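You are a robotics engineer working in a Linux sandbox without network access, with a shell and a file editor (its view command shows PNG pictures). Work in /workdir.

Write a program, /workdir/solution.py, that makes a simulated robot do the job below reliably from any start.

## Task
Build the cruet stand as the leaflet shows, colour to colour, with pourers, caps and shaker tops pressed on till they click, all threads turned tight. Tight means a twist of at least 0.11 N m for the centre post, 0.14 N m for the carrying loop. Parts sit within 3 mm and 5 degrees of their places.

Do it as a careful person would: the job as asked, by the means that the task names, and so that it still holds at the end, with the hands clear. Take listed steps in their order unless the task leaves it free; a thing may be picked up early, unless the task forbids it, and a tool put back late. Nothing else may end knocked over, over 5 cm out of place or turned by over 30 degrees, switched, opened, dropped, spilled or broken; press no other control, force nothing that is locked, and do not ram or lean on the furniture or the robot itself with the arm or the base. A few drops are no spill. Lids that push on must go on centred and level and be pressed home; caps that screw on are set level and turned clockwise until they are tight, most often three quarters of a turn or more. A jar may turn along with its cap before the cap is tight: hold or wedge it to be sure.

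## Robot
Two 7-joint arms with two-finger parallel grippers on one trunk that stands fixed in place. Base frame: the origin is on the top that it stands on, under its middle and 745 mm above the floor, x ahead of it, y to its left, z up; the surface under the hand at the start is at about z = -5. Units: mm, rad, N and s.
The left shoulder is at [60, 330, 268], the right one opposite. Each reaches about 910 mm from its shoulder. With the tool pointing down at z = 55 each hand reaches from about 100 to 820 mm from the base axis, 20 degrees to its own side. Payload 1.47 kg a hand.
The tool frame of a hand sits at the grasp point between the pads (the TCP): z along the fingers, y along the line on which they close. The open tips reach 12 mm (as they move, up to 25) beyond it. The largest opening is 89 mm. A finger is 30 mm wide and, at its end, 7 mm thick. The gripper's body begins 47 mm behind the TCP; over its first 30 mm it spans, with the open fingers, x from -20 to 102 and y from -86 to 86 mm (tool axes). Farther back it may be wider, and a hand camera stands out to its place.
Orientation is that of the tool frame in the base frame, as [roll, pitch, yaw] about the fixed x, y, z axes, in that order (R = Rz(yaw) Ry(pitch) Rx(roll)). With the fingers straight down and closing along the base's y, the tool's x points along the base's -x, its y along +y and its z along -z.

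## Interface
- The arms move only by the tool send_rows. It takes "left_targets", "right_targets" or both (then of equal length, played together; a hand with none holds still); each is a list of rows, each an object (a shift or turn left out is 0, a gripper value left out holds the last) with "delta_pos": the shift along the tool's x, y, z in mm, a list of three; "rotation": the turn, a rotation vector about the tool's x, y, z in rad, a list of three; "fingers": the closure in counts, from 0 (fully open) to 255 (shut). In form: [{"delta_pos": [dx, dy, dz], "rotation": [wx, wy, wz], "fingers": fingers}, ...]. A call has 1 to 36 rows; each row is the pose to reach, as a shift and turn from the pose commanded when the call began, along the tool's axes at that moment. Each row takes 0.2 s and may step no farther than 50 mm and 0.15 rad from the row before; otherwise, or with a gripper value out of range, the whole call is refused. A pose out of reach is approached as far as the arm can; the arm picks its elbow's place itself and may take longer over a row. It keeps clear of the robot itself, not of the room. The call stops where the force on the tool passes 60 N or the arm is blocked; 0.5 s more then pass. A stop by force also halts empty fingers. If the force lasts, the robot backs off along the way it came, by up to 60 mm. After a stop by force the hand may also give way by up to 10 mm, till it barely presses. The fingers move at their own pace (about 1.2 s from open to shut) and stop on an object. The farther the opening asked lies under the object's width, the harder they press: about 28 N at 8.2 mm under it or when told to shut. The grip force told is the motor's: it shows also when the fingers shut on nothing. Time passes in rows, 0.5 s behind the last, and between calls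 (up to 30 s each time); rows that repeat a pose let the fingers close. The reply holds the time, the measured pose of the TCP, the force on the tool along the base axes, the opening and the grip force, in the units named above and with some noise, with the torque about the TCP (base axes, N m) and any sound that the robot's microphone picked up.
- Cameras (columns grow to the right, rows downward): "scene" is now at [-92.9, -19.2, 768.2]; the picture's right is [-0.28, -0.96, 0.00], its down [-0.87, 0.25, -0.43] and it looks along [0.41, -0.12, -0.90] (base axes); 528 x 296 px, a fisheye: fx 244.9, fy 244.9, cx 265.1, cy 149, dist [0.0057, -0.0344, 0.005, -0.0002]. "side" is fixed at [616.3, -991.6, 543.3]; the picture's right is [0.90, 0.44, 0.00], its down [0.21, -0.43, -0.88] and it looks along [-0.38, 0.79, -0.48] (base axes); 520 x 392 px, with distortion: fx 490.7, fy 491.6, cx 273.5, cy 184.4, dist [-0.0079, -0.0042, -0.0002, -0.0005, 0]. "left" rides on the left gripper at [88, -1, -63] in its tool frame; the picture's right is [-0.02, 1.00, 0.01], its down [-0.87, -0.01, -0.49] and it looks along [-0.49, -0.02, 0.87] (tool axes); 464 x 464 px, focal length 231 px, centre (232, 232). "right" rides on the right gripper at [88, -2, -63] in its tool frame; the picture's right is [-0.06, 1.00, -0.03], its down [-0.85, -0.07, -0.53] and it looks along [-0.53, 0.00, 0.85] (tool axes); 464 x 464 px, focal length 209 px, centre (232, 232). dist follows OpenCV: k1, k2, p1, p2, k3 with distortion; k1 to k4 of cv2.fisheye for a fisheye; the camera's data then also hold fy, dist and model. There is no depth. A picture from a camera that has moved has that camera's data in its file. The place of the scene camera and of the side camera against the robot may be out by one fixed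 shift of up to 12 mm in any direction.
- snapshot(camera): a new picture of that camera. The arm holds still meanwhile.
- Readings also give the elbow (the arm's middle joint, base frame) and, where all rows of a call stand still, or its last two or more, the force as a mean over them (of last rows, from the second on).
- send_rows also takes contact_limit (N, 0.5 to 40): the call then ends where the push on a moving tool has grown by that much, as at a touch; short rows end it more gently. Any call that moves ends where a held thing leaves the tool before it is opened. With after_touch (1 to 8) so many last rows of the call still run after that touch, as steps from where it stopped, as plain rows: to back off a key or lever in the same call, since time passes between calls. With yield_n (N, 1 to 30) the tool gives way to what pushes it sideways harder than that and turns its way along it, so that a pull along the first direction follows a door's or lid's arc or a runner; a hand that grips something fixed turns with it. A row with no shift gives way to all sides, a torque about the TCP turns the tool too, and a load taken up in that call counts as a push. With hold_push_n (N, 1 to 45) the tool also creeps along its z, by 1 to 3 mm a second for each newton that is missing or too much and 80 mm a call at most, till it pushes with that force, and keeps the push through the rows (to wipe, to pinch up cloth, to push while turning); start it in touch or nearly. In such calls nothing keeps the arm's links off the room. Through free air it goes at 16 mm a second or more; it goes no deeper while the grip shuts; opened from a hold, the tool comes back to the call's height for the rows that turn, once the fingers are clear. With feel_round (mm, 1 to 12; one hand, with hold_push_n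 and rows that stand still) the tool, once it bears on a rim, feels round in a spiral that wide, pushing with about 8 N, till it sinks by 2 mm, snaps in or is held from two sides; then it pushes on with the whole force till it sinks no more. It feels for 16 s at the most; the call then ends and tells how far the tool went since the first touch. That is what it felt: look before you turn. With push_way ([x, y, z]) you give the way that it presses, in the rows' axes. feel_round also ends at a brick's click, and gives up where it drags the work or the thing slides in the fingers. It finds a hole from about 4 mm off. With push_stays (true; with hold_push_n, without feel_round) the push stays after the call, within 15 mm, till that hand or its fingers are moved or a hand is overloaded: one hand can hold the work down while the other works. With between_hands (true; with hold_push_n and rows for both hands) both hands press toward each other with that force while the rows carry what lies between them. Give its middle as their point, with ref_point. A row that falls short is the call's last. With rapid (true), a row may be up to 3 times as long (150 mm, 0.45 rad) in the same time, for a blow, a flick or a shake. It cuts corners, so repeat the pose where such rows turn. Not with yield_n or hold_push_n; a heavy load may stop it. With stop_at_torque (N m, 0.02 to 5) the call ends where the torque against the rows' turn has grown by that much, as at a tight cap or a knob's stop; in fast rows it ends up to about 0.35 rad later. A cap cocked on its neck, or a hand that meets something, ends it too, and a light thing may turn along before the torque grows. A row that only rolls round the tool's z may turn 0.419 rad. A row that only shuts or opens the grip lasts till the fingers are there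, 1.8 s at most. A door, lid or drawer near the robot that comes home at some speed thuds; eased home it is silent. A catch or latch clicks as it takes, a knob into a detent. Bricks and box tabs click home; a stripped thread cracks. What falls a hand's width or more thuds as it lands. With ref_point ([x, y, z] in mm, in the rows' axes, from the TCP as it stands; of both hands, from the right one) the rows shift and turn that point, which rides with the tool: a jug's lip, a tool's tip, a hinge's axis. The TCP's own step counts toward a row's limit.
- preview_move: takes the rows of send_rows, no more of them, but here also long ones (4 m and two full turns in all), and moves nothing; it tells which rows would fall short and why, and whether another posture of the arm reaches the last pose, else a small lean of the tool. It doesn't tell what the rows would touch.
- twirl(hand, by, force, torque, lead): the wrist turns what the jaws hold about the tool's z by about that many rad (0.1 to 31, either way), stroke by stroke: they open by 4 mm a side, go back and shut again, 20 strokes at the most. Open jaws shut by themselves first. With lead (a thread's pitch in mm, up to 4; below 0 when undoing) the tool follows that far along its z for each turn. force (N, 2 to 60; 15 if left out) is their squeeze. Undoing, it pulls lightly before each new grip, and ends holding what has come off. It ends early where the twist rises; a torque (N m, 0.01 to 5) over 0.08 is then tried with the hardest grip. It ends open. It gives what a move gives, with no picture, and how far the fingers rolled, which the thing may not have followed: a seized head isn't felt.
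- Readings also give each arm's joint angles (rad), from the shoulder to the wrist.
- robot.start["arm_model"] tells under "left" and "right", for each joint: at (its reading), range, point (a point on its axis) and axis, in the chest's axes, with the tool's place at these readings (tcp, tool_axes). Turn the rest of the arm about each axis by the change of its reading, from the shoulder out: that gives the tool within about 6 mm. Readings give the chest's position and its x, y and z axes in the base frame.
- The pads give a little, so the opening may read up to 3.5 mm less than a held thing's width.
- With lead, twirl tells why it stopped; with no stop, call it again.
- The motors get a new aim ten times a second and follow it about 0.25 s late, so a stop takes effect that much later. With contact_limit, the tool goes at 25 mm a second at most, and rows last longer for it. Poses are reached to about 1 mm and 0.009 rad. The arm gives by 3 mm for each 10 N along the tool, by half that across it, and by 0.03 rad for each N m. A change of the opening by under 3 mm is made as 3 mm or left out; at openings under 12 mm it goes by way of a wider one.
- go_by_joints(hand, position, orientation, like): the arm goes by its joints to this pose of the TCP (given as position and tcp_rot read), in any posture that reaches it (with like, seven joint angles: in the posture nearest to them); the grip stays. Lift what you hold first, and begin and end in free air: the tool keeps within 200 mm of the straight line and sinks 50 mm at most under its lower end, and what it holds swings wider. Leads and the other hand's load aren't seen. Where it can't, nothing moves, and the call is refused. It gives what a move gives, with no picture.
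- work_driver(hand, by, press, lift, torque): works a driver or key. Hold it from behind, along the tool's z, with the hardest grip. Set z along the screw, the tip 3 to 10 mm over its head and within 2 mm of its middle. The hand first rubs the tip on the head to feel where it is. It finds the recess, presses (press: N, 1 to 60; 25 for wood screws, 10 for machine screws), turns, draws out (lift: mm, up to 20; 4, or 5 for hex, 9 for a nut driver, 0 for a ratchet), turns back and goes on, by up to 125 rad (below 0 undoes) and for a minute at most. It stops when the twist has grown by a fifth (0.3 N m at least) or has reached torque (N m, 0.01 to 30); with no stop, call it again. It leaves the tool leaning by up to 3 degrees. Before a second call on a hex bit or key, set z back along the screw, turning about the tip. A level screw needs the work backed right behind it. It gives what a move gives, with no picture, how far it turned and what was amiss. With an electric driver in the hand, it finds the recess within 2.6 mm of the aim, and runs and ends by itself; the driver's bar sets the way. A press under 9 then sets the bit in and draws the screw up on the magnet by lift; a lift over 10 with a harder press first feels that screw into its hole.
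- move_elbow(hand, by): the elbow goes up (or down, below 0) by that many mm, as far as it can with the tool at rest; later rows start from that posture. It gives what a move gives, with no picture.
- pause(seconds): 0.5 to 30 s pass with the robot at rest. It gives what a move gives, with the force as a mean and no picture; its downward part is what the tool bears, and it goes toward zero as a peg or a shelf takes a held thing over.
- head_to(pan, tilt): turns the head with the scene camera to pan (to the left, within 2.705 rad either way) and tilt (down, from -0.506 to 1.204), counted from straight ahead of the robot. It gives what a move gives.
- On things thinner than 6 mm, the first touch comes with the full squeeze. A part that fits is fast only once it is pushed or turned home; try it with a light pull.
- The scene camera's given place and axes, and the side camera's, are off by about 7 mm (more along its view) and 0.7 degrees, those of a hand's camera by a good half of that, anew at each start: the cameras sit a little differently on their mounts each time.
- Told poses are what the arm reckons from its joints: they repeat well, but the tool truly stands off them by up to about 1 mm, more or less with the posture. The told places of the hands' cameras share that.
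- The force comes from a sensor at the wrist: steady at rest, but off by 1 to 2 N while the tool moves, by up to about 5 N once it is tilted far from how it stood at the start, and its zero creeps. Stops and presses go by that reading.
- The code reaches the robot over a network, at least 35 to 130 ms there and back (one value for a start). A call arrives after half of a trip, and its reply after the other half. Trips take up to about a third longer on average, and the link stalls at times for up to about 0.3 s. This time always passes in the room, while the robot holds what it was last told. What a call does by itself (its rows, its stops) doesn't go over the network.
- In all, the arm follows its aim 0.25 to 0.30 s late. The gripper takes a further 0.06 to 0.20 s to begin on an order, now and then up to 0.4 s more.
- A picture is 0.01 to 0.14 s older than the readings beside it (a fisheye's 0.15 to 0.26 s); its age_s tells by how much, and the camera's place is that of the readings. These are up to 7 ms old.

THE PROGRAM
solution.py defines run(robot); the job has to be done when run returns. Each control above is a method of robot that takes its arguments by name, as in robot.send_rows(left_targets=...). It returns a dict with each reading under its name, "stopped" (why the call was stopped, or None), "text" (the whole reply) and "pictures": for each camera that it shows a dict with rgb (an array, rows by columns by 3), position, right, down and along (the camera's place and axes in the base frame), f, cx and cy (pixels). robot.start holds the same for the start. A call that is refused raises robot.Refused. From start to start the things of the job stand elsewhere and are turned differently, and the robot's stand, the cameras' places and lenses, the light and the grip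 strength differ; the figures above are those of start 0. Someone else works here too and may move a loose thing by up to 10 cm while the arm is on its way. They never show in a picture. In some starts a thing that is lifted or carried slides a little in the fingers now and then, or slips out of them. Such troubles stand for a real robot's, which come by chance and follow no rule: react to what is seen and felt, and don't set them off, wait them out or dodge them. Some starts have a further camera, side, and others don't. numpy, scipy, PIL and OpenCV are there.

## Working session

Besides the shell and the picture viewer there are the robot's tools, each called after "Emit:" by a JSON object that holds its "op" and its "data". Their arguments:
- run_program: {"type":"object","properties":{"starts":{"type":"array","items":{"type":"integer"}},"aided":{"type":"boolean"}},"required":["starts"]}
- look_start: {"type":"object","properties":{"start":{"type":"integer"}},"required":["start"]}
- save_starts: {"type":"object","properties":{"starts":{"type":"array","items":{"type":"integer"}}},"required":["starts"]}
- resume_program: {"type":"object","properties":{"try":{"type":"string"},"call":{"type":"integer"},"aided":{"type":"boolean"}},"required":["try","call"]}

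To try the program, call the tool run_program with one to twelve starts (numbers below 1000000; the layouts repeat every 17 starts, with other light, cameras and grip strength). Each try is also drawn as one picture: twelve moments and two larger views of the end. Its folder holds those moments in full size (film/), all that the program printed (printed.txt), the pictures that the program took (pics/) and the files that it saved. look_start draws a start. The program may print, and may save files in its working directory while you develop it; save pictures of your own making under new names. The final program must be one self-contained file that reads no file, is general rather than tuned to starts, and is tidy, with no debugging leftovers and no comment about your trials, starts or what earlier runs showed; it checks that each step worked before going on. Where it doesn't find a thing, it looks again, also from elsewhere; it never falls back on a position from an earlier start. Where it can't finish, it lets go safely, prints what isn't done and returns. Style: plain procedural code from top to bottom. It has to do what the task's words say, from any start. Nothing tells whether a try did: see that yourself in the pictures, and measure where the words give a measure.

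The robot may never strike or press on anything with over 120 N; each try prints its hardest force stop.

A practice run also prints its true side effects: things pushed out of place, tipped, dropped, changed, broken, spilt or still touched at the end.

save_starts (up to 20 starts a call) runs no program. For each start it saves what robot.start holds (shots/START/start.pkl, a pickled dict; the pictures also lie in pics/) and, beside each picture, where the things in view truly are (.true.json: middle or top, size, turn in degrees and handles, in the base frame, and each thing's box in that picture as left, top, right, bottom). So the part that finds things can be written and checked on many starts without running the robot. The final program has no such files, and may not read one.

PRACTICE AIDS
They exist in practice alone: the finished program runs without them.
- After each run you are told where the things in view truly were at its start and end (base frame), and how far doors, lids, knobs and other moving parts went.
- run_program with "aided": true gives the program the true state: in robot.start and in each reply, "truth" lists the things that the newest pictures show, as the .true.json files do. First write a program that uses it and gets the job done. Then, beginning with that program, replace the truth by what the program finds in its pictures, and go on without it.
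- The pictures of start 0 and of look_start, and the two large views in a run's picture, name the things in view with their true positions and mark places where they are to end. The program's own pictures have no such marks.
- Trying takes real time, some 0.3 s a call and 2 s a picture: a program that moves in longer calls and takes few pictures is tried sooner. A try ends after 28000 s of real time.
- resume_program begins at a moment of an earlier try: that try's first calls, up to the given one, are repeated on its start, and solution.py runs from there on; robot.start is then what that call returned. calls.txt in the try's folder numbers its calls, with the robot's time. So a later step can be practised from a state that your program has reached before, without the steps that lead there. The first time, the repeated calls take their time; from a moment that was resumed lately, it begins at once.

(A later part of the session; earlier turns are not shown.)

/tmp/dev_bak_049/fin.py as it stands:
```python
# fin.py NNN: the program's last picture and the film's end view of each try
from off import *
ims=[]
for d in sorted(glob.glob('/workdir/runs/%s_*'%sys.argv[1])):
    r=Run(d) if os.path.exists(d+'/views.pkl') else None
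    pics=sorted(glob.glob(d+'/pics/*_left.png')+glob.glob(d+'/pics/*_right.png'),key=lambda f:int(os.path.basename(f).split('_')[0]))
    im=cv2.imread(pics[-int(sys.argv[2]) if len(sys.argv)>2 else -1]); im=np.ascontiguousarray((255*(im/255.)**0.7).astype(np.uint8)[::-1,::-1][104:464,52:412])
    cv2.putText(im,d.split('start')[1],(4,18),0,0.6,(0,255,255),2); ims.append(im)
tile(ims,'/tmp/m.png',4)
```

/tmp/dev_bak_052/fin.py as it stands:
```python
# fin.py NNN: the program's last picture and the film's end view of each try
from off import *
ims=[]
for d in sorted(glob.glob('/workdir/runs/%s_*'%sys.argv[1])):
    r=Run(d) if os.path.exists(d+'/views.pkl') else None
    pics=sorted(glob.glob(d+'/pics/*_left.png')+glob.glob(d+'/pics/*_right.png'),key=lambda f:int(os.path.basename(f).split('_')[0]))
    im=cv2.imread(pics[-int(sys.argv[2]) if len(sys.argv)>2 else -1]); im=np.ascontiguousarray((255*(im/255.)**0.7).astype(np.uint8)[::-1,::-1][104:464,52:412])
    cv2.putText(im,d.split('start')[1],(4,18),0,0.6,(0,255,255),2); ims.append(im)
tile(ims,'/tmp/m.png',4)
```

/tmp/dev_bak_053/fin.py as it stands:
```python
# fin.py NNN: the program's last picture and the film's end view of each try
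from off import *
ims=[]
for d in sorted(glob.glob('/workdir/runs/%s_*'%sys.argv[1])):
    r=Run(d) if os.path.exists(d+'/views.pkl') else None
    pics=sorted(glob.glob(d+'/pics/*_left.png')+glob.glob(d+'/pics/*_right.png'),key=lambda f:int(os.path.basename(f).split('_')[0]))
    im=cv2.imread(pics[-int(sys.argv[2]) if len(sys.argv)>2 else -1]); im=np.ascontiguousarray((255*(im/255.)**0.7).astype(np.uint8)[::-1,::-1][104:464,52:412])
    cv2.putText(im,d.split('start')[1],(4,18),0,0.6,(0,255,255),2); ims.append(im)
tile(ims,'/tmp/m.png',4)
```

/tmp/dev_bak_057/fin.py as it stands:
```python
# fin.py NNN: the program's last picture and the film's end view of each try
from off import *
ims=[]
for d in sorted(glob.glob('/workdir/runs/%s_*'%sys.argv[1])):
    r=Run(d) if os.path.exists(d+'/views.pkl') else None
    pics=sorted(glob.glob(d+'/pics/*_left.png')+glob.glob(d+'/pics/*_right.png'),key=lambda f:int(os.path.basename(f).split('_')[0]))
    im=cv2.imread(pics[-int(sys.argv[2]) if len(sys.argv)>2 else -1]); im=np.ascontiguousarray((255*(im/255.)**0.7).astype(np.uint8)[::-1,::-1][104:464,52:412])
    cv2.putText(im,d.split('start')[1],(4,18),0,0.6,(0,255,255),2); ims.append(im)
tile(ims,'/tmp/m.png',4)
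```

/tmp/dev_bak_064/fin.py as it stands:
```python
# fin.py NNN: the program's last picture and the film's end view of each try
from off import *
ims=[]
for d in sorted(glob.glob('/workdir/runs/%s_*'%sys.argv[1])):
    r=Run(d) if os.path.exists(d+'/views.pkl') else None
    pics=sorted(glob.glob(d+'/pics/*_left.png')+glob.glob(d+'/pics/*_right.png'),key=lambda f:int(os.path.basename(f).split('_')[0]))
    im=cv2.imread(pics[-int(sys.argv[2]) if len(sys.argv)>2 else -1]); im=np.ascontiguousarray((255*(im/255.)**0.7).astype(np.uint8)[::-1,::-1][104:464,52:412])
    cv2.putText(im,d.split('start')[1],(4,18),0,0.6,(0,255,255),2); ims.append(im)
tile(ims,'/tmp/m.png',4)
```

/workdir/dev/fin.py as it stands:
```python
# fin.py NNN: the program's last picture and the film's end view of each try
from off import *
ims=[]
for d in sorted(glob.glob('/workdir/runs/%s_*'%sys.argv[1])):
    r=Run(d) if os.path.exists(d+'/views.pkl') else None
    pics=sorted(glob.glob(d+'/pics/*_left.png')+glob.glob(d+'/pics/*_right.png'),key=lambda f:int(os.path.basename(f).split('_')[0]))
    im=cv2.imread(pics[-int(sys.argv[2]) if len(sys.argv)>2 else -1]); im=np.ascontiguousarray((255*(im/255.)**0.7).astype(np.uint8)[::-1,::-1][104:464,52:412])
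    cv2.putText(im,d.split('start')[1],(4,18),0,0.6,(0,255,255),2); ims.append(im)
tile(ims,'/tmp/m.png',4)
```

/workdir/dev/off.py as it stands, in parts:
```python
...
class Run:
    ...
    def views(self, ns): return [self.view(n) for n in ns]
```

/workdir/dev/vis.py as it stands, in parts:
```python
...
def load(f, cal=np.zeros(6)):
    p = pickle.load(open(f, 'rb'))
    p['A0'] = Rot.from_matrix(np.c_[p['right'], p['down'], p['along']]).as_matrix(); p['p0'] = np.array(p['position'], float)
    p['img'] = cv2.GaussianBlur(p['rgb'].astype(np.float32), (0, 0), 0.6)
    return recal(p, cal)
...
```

Emit:
{"op": "run_program", "data": {"starts": [612,613,614,615,616]}}

```text
start 612: the program ran to its end; ended at 1473 s after 896 calls; force stops 0; side effects: none; picture: runs/076_start612/film.png
truly, at the start (base frame, mm): ring plate middle [413.0, 128.0, 17.0], turned -36.0 degrees; wooden sleeve middle [365.0, -325.0, 48.0], turned 89.0 degrees; soy cruet middle [495.0, -334.0, 54.0], turned -63.0 degrees; vinegar cruet middle [370.0, -596.0, 54.0], turned -5.0 degrees; chilli cruet middle [286.0, 279.0, 54.0], turned -12.0 degrees; sesame cruet middle [419.0, -445.0, 54.0], turned -16.0 degrees; pepper shaker middle [294.0, 144.0, 42.0], turned 29.0 degrees; spice shaker middle [519.0, -486.0, 42.0], turned 120.0 degrees; centre post middle [318.0, -8.0, 75.0], turned -154.0 degrees; carrying loop middle [470.0, -197.0, 12.0], turned -103.0 degrees; black pourer middle [236.0, -595.0, 16.0], turned -125.0 degrees; black spout cap middle [101.0, 128.0, 5.0], turned -81.0 degrees; blue pourer middle [240.0, 105.0, 16.0], turned 179.0 degrees; blue spout cap middle [131.0, -602.0, 4.0], turned 141.0 degrees; red pourer middle [271.0,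 -379.0, 16.0], turned 70.0 degrees; red spout cap middle [147.0, 275.0, 13.0], turned 70.0 degrees
truly, at the end (base frame, mm): ring plate middle [288.0, -155.0, 55.0], turned -26.0 degrees; wooden sleeve middle [287.0, -156.0, 106.0], turned 151.0 degrees; soy cruet middle [285.0, -97.0, 66.0], turned 20.0 degrees; vinegar cruet middle [338.0, -123.0, 66.0], turned 106.0 degrees; chilli cruet middle [340.0, -182.0, 66.0], turned -7.0 degrees; sesame cruet middle [291.0, -214.0, 66.0], turned -10.0 degrees; pepper shaker middle [238.0, -189.0, 54.0], turned 44.0 degrees; spice shaker middle [234.0, -128.0, 54.0], turned -80.0 degrees; centre post middle [288.0, -156.0, 87.0], turned 167.0 degrees; carrying loop middle [288.0, -156.0, 179.0], turned -14.0 degrees; black pourer middle [285.0, -97.0, 126.0], turned 42.0 degrees; black spout cap middle [285.0, -97.0, 139.0], turned 34.0 degrees; blue pourer middle [338.0, -123.0, 126.0], turned 85.0 degrees; blue spout cap middle [338.0, -123.0, 139.0], turned -131.0 degrees; red pourer middle [340.0, -182.0, 126.0], turned 26.0 degrees; red spout cap middle [340.0, -182.0, 139.0], turned -64.0 degrees
The cruet stand is built.

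start 613: the program ran to its end; ended at 1630 s after 1052 calls; force stops 0; side effects: none; picture: runs/076_start613/film.png
truly, at the start (base frame, mm): ring plate middle [411.0, 450.0, 22.0], turned 7.0 degrees; wooden sleeve middle [466.0, 231.0, 53.0], turned 23.0 degrees; soy cruet middle [453.0, 12.0, 59.0], turned -119.0 degrees; vinegar cruet middle [400.0, -219.0, 59.0], turned -67.0 degrees; chilli cruet middle [308.0, 580.0, 59.0], turned 102.0 degrees; sesame cruet middle [472.0, -102.0, 59.0], turned -170.0 degrees; pepper shaker middle [387.0, 589.0, 47.0], turned 92.0 degrees; spice shaker middle [549.0, -194.0, 47.0], turned -142.0 degrees; centre post middle [368.0, 298.0, 79.0], turned 37.0 degrees; carrying loop middle [457.0, 122.0, 17.0], turned -136.0 degrees; black pourer middle [235.0, -190.0, 20.0], turned -16.0 degrees; black spout cap middle [116.0, 550.0, 9.0], turned -159.0 degrees; blue pourer middle [140.0, 171.0, 12.0], turned -82.0 degrees; blue spout cap middle [222.0, -126.0, 17.0], turned -83.0 degrees; red pourer middle [97.0, -152.0, 12.0], turned 121.0 degrees; red spout cap middle [114.0, 477.0, 9.0], turned 158.0 degrees
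truly, at the end (base frame, mm): ring plate middle [311.0, 167.0, 60.0], turned 34.0 degrees; wooden sleeve middle [310.0, 168.0, 111.0], turned 5.0 degrees; soy cruet middle [307.0, 228.0, 71.0], turned 53.0 degrees; vinegar cruet middle [361.0, 201.0, 71.0], turned -29.0 degrees; chilli cruet middle [365.0, 141.0, 71.0], turned -43.0 degrees; sesame cruet middle [316.0, 107.0, 71.0], turned -155.0 degrees; pepper shaker middle [261.0, 135.0, 59.0], turned 10.0 degrees; spice shaker middle [257.0, 193.0, 59.0], turned -5.0 degrees; centre post middle [310.0, 168.0, 91.0], turned 28.0 degrees; carrying loop middle [311.0, 168.0, 184.0], turned -37.0 degrees; black pourer middle [307.0, 228.0, 130.0], turned 66.0 degrees; black spout cap middle [307.0, 228.0, 144.0], turned -19.0 degrees; blue pourer middle [361.0, 201.0, 130.0], turned -56.0 degrees; blue spout cap middle [361.0, 201.0, 144.0], turned 81.0 degrees; red pourer middle [365.0, 141.0, 130.0], turned -55.0 degrees; red spout cap middle [365.0, 141.0, 144.0], turned 176.0 degrees
The cruet stand is built.

start 614: the program ran to its end; ended at 1378 s after 812 calls; force stops 0; side effects: none; picture: runs/076_start614/film.png
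truly, at the start (base frame, mm): ring plate middle [539.0, 369.0, 18.0], turned -57.0 degrees; wooden sleeve middle [524.0, 188.0, 48.0], turned -24.0 degrees; soy cruet middle [477.0, -72.0, 55.0], turned -93.0 degrees; vinegar cruet middle [391.0, -158.0, 55.0], turned 145.0 degrees; chilli cruet middle [347.0, -254.0, 55.0], turned 11.0 degrees; sesame cruet middle [412.0, 513.0, 55.0], turned -6.0 degrees; pepper shaker middle [552.0, 498.0, 43.0], turned 133.0 degrees; spice shaker middle [508.0, -267.0, 43.0], turned -30.0 degrees; centre post middle [439.0, 283.0, 75.0], turned -24.0 degrees; carrying loop middle [518.0, 102.0, 13.0], turned -20.0 degrees; black pourer middle [198.0, -150.0, 16.0], turned -8.0 degrees; black spout cap middle [239.0, -14.0, 13.0], turned 30.0 degrees; blue pourer middle [200.0, 372.0, 8.0], turned 134.0 degrees; blue spout cap middle [127.0, -99.0, 5.0], turned 162.0 degrees; red pourer middle [259.0, -197.0, 17.0], turned -21.0 degrees; red spout cap middle [155.0, 450.0, 5.0], turned 163.0 degrees
truly, at the end (base frame, mm): ring plate middle [359.0, 141.0, 56.0], turned -98.0 degrees; wooden sleeve middle [360.0, 140.0, 106.0], turned -66.0 degrees; soy cruet middle [367.0, 199.0, 67.0], turned 77.0 degrees; vinegar cruet middle [414.0, 165.0, 67.0], turned 129.0 degrees; chilli cruet middle [407.0, 105.0, 67.0], turned -107.0 degrees; sesame cruet middle [352.0, 82.0, 67.0], turned 93.0 degrees; pepper shaker middle [304.0, 118.0, 55.0], turned -95.0 degrees; spice shaker middle [312.0, 176.0, 55.0], turned 65.0 degrees; centre post middle [359.0, 140.0, 87.0], turned -35.0 degrees; carrying loop middle [359.0, 140.0, 179.0], turned -95.0 degrees; black pourer middle [367.0, 199.0, 126.0], turned 74.0 degrees; black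 spout cap middle [367.0, 199.0, 139.0], turned 58.0 degrees; blue pourer middle [414.0, 165.0, 126.0], turned 77.0 degrees; blue spout cap middle [414.0, 165.0, 139.0], turned 63.0 degrees; red pourer middle [407.0, 105.0, 126.0], turned -5.0 degrees; red spout cap middle [407.0, 105.0, 139.0], turned -115.0 degrees
The cruet stand is built.

start 615: the simulator could not run this start; take another

start 616: the program ran to its end; ended at 1486 s after 936 calls; force stops 0; side effects: none; picture: runs/076_start616/film.png
truly, at the start (base frame, mm): ring plate middle [505.0, 198.0, 13.0], turned -100.0 degrees; wooden sleeve middle [512.0, -247.0, 47.0], turned 76.0 degrees; soy cruet middle [519.0, -426.0, 54.0], turned 120.0 degrees; vinegar cruet middle [370.0, 258.0, 54.0], turned -82.0 degrees; chilli cruet middle [319.0, 117.0, 54.0], turned 40.0 degrees; sesame cruet middle [521.0, -606.0, 54.0], turned -12.0 degrees; pepper shaker middle [520.0, -324.0, 42.0], turned 175.0 degrees; spice shaker middle [445.0, -602.0, 42.0], turned -179.0 degrees; centre post middle [379.0, -24.0, 74.0], turned -117.0 degrees; carrying loop middle [493.0, -126.0, 12.0], turned 34.0 degrees; black pourer middle [133.0, -470.0, 7.0], turned 131.0 degrees; black spout cap middle [95.0, 111.0, 4.0], turned -32.0 degrees; blue pourer middle [146.0, -46.0, 7.0], turned 101.0 degrees; blue spout cap middle [195.0, -578.0, 12.0], turned 101.0 degrees; red pourer middle [205.0, -526.0, 15.0], turned 61.0 degrees; red spout cap middle [88.0, 225.0, 4.0], turned -96.0 degrees
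truly, at the end (base frame, mm): ring plate middle [318.0, -155.0, 55.0], turned -151.0 degrees; wooden sleeve middle [319.0, -155.0, 105.0], turned 146.0 degrees; soy cruet middle [321.0, -95.0, 66.0], turned -114.0 degrees; vinegar cruet middle [370.0, -126.0, 66.0], turned -81.0 degrees; chilli cruet middle [370.0, -186.0, 66.0], turned 96.0 degrees; sesame cruet middle [318.0, -215.0, 66.0], turned -94.0 degrees; pepper shaker middle [265.0, -185.0, 54.0], turned -48.0 degrees; spice shaker middle [268.0, -124.0, 54.0], turned 64.0 degrees; centre post middle [319.0, -155.0, 86.0], turned -152.0 degrees; carrying loop middle [319.0, -155.0, 178.0], turned -30.0 degrees; black pourer middle [321.0, -95.0, 125.0], turned 109.0 degrees; black spout cap middle [321.0, -95.0, 138.0], turned 37.0 degrees; blue pourer middle [370.0, -126.0, 125.0], turned 48.0 degrees; blue spout cap middle [370.0, -126.0, 138.0], turned 53.0 degrees; red pourer middle [370.0, -186.0, 125.0], turned -47.0 degrees; red spout cap middle [370.0, -186.0, 138.0], turned 41.0 degrees
The cruet stand is built.
```

Emit:
{"op": "run_program", "data": {"starts": [632]}}

```text
start 632: the program ran to its end; ended at 1616 s after 1025 calls; force stops 0; side effects: none; picture: runs/077_start632/film.png
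truly, at the start (base frame, mm): ring plate middle [474.0, 206.0, 13.0], turned 107.0 degrees; wooden sleeve middle [506.0, -308.0, 45.0], turned -116.0 degrees; soy cruet middle [474.0, -396.0, 52.0], turned 168.0 degrees; vinegar cruet middle [444.0, -317.0, 52.0], turned -55.0 degrees; chilli cruet middle [527.0, -450.0, 52.0], turned 155.0 degrees; sesame cruet middle [374.0, -480.0, 52.0], turned -166.0 degrees; pepper shaker middle [336.0, 268.0, 40.0], turned -106.0 degrees; spice shaker middle [332.0, 163.0, 40.0], turned 153.0 degrees; centre post middle [387.0, 6.0, 72.0], turned 39.0 degrees; carrying loop middle [530.0, -170.0, 10.0], turned -163.0 degrees; black pourer middle [183.0, -412.0, 5.0], turned -127.0 degrees; black spout cap middle [195.0, 214.0, 10.0], turned 27.0 degrees; blue pourer middle [151.0, 52.0, 7.0], turned 165.0 degrees; blue spout cap middle [82.0, -427.0, 2.0], turned 151.0 degrees; red pourer middle [263.0, -543.0, 13.0], turned 179.0 degrees; red spout cap middle [149.0, 310.0, 2.0], turned 176.0 degrees
truly, at the end (base frame, mm): ring plate middle [331.0, -120.0, 53.0], turned -28.0 degrees; wooden sleeve middle [331.0, -119.0, 103.0], turned -128.0 degrees; soy cruet middle [329.0, -60.0, 64.0], turned 169.0 degrees; vinegar cruet middle [382.0, -87.0, 64.0], turned 11.0 degrees; chilli cruet middle [385.0, -146.0, 64.0], turned 68.0 degrees; sesame cruet middle [335.0, -179.0, 64.0], turned 50.0 degrees; pepper shaker middle [281.0, -152.0, 52.0], turned 163.0 degrees; spice shaker middle [277.0, -92.0, 52.0], turned -96.0 degrees; centre post middle [331.0, -120.0, 84.0], turned 30.0 degrees; carrying loop middle [331.0, -120.0, 176.0], turned -109.0 degrees; black pourer middle [329.0, -60.0, 123.0], turned 97.0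 degrees; black spout cap middle [329.0, -60.0, 136.0], turned 86.0 degrees; blue pourer middle [382.0, -87.0, 123.0], turned 144.0 degrees; blue spout cap middle [382.0, -87.0, 136.0], turned 20.0 degrees; red pourer middle [385.0, -146.0, 123.0], turned -55.0 degrees; red spout cap middle [385.0, -146.0, 136.0], turned 39.0 degrees
The cruet stand is built.
```

```bash
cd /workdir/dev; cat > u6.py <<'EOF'
# pictures in which the fingers are shut: the strip between them is as dark as the fingers are
import glob,os,sys,cv2,numpy as np
ims=[]
for d in sorted(sum((glob.glob('/workdir/runs/%s*'%a) for a in sys.argv[1:]),[])):
    if not os.path.exists(d+'/calls.txt'): continue
    pics=sorted([f for f in glob.glob(d+'/pics/*.png') if not os.path.basename(f).startswith('000')],key=lambda f:int(os.path.basename(f).split('_')[0]))
    calls=[l.split()[0] for l in open(d+'/calls.txt') if 'snapshot' in l]
    n=0
    for f,c in zip(pics,calls):
        im=cv2.imread(f); g=cv2.GaussianBlur(im,(5,5),0).max(2)
        strip=g[385:425,195:270]
        if np.percentile(strip,97)<0.55*np.median(g[:300]):
            crop=cv2.resize((255*(im[264:464,132:332]/255.)**0.7).astype(np.uint8),(120,120),interpolation=cv2.INTER_AREA)
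            cv2.putText(crop,d.split('start')[1]+' '+c,(2,12),0,0.42,(0,255,255),1); ims.append(crop); n+=1
    print(d.split('/')[-1],n,end='; ')
ims=ims[:168]
while len(ims)%14: ims.append(0*ims[0])
cv2.imwrite('/tmp/m.png',np.vstack([np.hstack(ims[i:i+14]) for i in range(0,len(ims),14)]))
EOF
python u6.py 064_start432 064_start441 075 076 077
```

```text
064_start432 9; 064_start441 14; 075_start600 11; 075_start601 8; 075_start602 0; 075_start603 13; 075_start604 7; 075_start605 8; 075_start606 9; 075_start607 7; 075_start608 9; 075_start609 13; 075_start610 2; 075_start611 13; 076_start612 10; 076_start613 0; 076_start614 0; 076_start616 0; 077_start632 10; 
```

View /tmp/m.png

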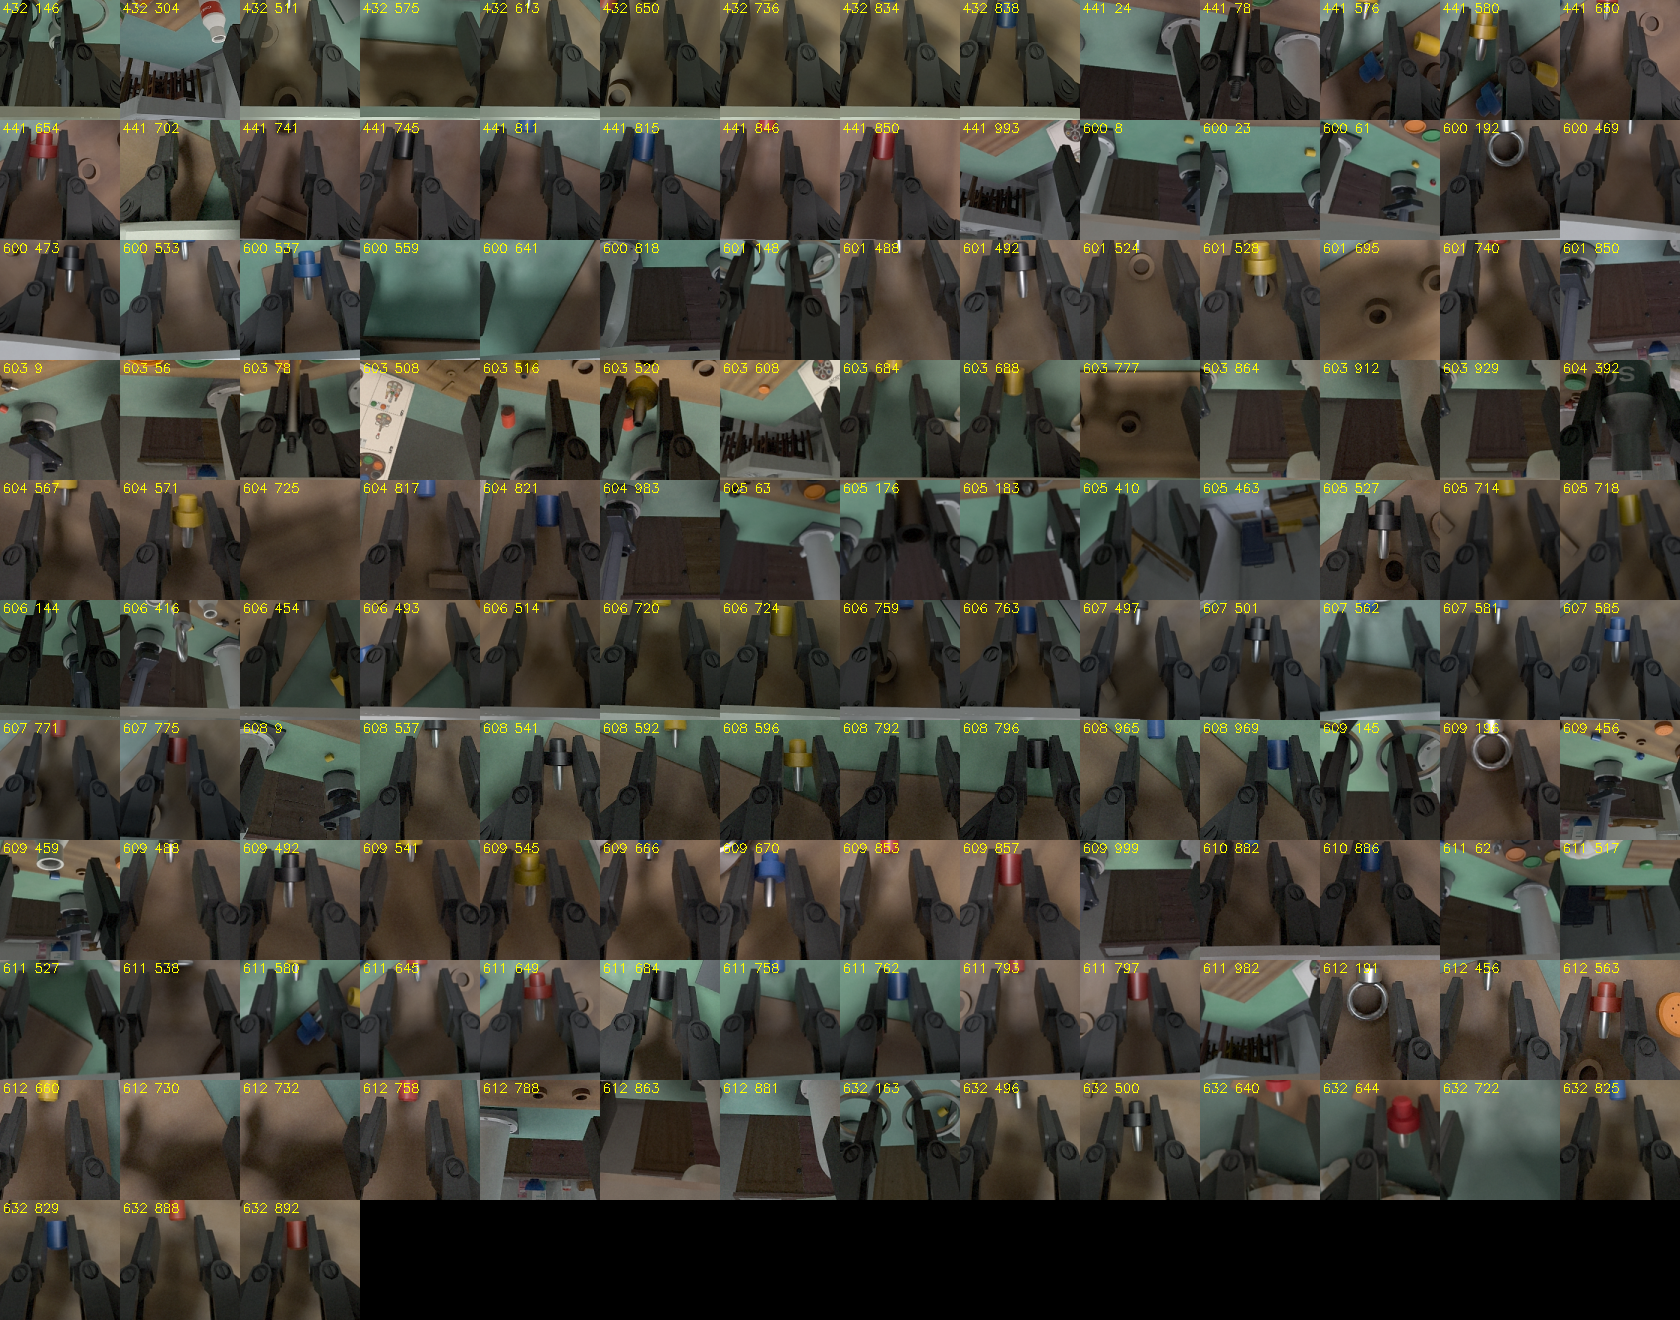

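```bash
cd /workdir/dev; cat > u7.py <<'EOF'
import glob,os,sys,cv2,pickle,numpy as np
def pics_of(d): return sorted([f for f in glob.glob(d+'/pics/*.png') if not os.path.basename(f).startswith('000')],key=lambda f:int(os.path.basename(f).split('_')[0]))
def shut(im):
    g=cv2.GaussianBlur(im,(5,5),0).astype(float); best=9
    for dx in range(-24,25,4):
        s=g[305:350,212+dx:252+dx]; v=s.max(2); c=v-s.min(2)
        best=min(best,np.percentile(v,95)/70+np.percentile(c,95)/14)
    return best
def crop(im,t):
    c=cv2.resize((255*(im[224:424,132:332]/255.)**0.7).astype(np.uint8),(120,120),interpolation=cv2.INTER_AREA); cv2.putText(c,t,(2,12),0,0.42,(0,255,255),1); return c
known=[]
for d in sorted(glob.glob('/workdir/runs/064_*')+glob.glob('/workdir/runs/057_*')):
    f=open(d+'/views.pkl','rb')
    for p in pics_of(d):
        try: m=pickle.load(f)
        except Exception: break
        w=m['state']['reply'].get(str(m['hand'])+'_width',99)
        if w<3: im=cv2.imread(p); known.append(crop(im,'K'+d[-3:])); print(d[-3:],w,m['hand'] in m['state']['held'],round(shut(im),2))
found=[]
for d in sorted(glob.glob('/workdir/runs/07[567]_*')):
    if not os.path.exists(d+'/calls.txt'): continue
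    calls=[l.split()[0] for l in open(d+'/calls.txt') if 'snapshot' in l]
    sc=sorted((shut(cv2.imread(p)),p,c) for p,c in zip(pics_of(d),calls))
    found+=[crop(cv2.imread(p),'%s %s %.1f'%(d[-3:],c,s)) for s,p,c in sc[:7]]
ims=known[:14]
while len(ims)%14: ims.append(0*found[0])
ims+=found
while len(ims)%14: ims.append(0*ims[0])
cv2.imwrite('/tmp/m2.png',np.vstack([np.hstack(ims[i:i+14]) for i in range(0,len(ims),14)]))
EOF
python u7.py; sed "s#'/workdir/runs/%s_\*'%sys.argv\[1\]#'/workdir/runs/07[67]_start6[13][2346]'#" fin.py > /tmp/fin2.py; PYTHONPATH=. python /tmp/fin2.py 076 1
```

```text
Traceback (most recent call last):
  File "/tmp/fin2.py", line 2, in <module>
    from off import *
  File "/workdir/dev/off.py", line 5, in <module>
    exec(compile(open(_f).read(), _f, 'exec'))
    ~~~~^^^^^^^^^^^^^^^^^^^^^^^^^^^^^^^^^^^^^^
  File "p1_head.py", line 9, in <module>
    import cv2
ModuleNotFoundError: No module named 'cv2'
```

View /tmp/m2.png

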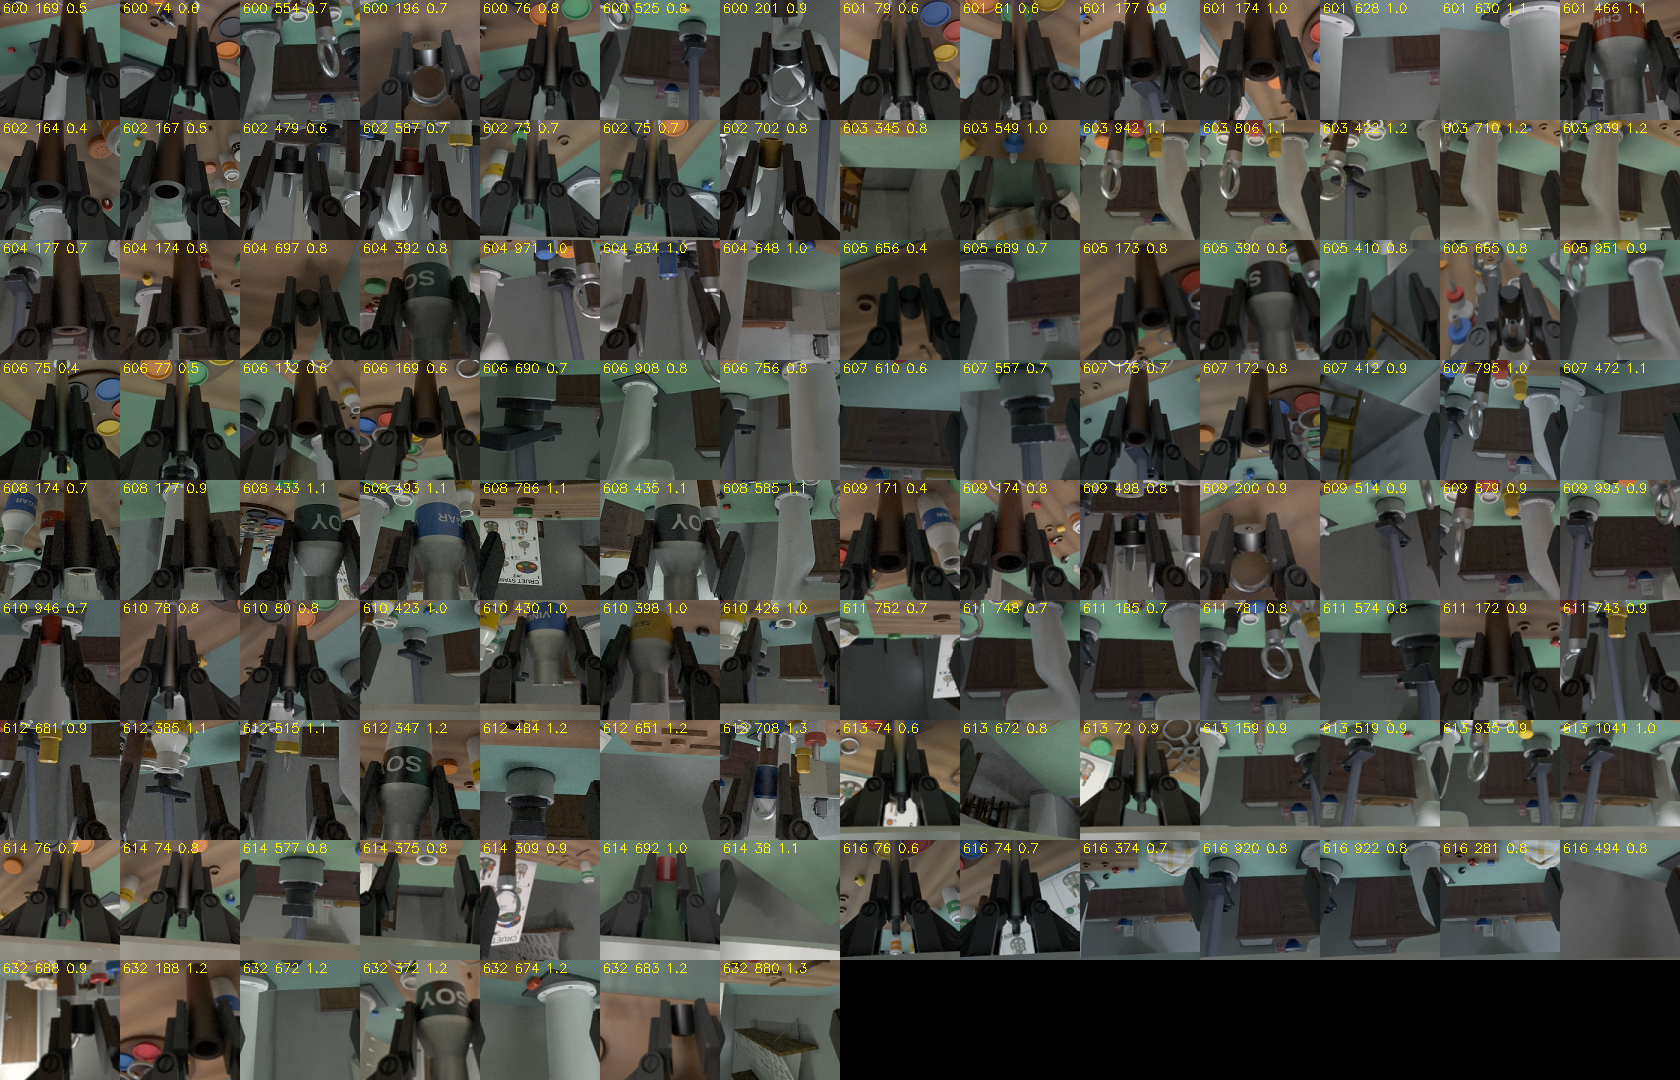

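View /tmp/m.png

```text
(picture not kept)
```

```bash
cd /workdir/dev; cp /tmp/fin2.py fin2.py; python fin2.py 076 1; cd ..; md5sum solution.py runs/07[567]_*/solution.py | awk '{print $1}' | uniq -c; grep -nE "open\(|pickle|truth|imwrite|imread|np\.load|np\.save|^class |DEV|start [0-9]|trial" solution.py; grep -n "print(" solution.py; sed -n 1,16p solution.py
```

```text
     18 ad73d071aeb94bfe10c14c3f46ed9102
1968:        print('The robot refused a move:', refusal)
1976:    print('Not done: ' + ', '.join(undone) if undone else 'The cruet stand is built.')
"""Builds the cruet stand in the leaflet's order.

The hand cameras find the parts and are calibrated on the wells of the base. Each part is measured
from close by, taken with a grip that also suits its place, set there by touch, and then checked.
Lengths are in mm, angles in rad and forces in N; places are in the robot's base frame.
"""
from functools import lru_cache

import cv2
import numpy as np
from scipy.sparse.csgraph import dijkstra
from scipy.spatial.transform import Rotation as Rot

HANDS = ('left', 'right')
UP = np.array([0.0, 0.0, 1.0])
```

View /tmp/m.png

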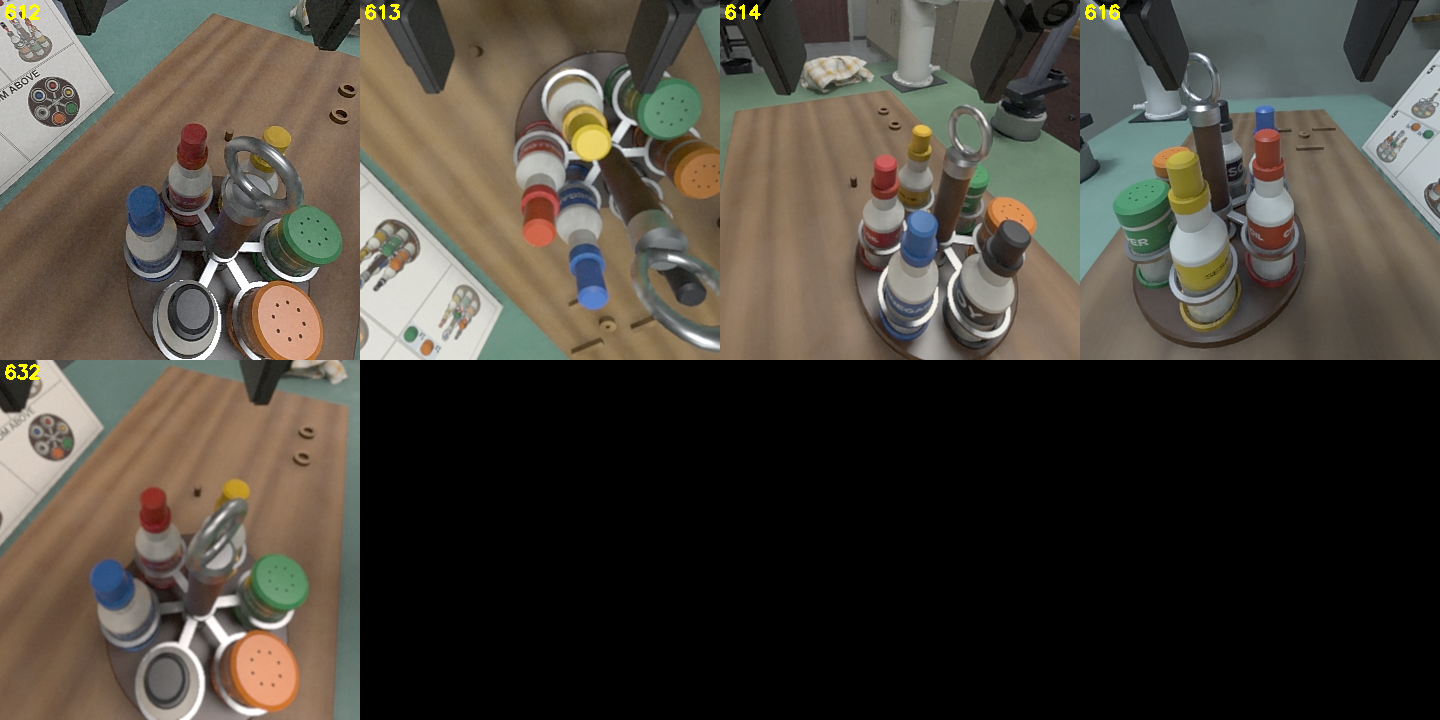

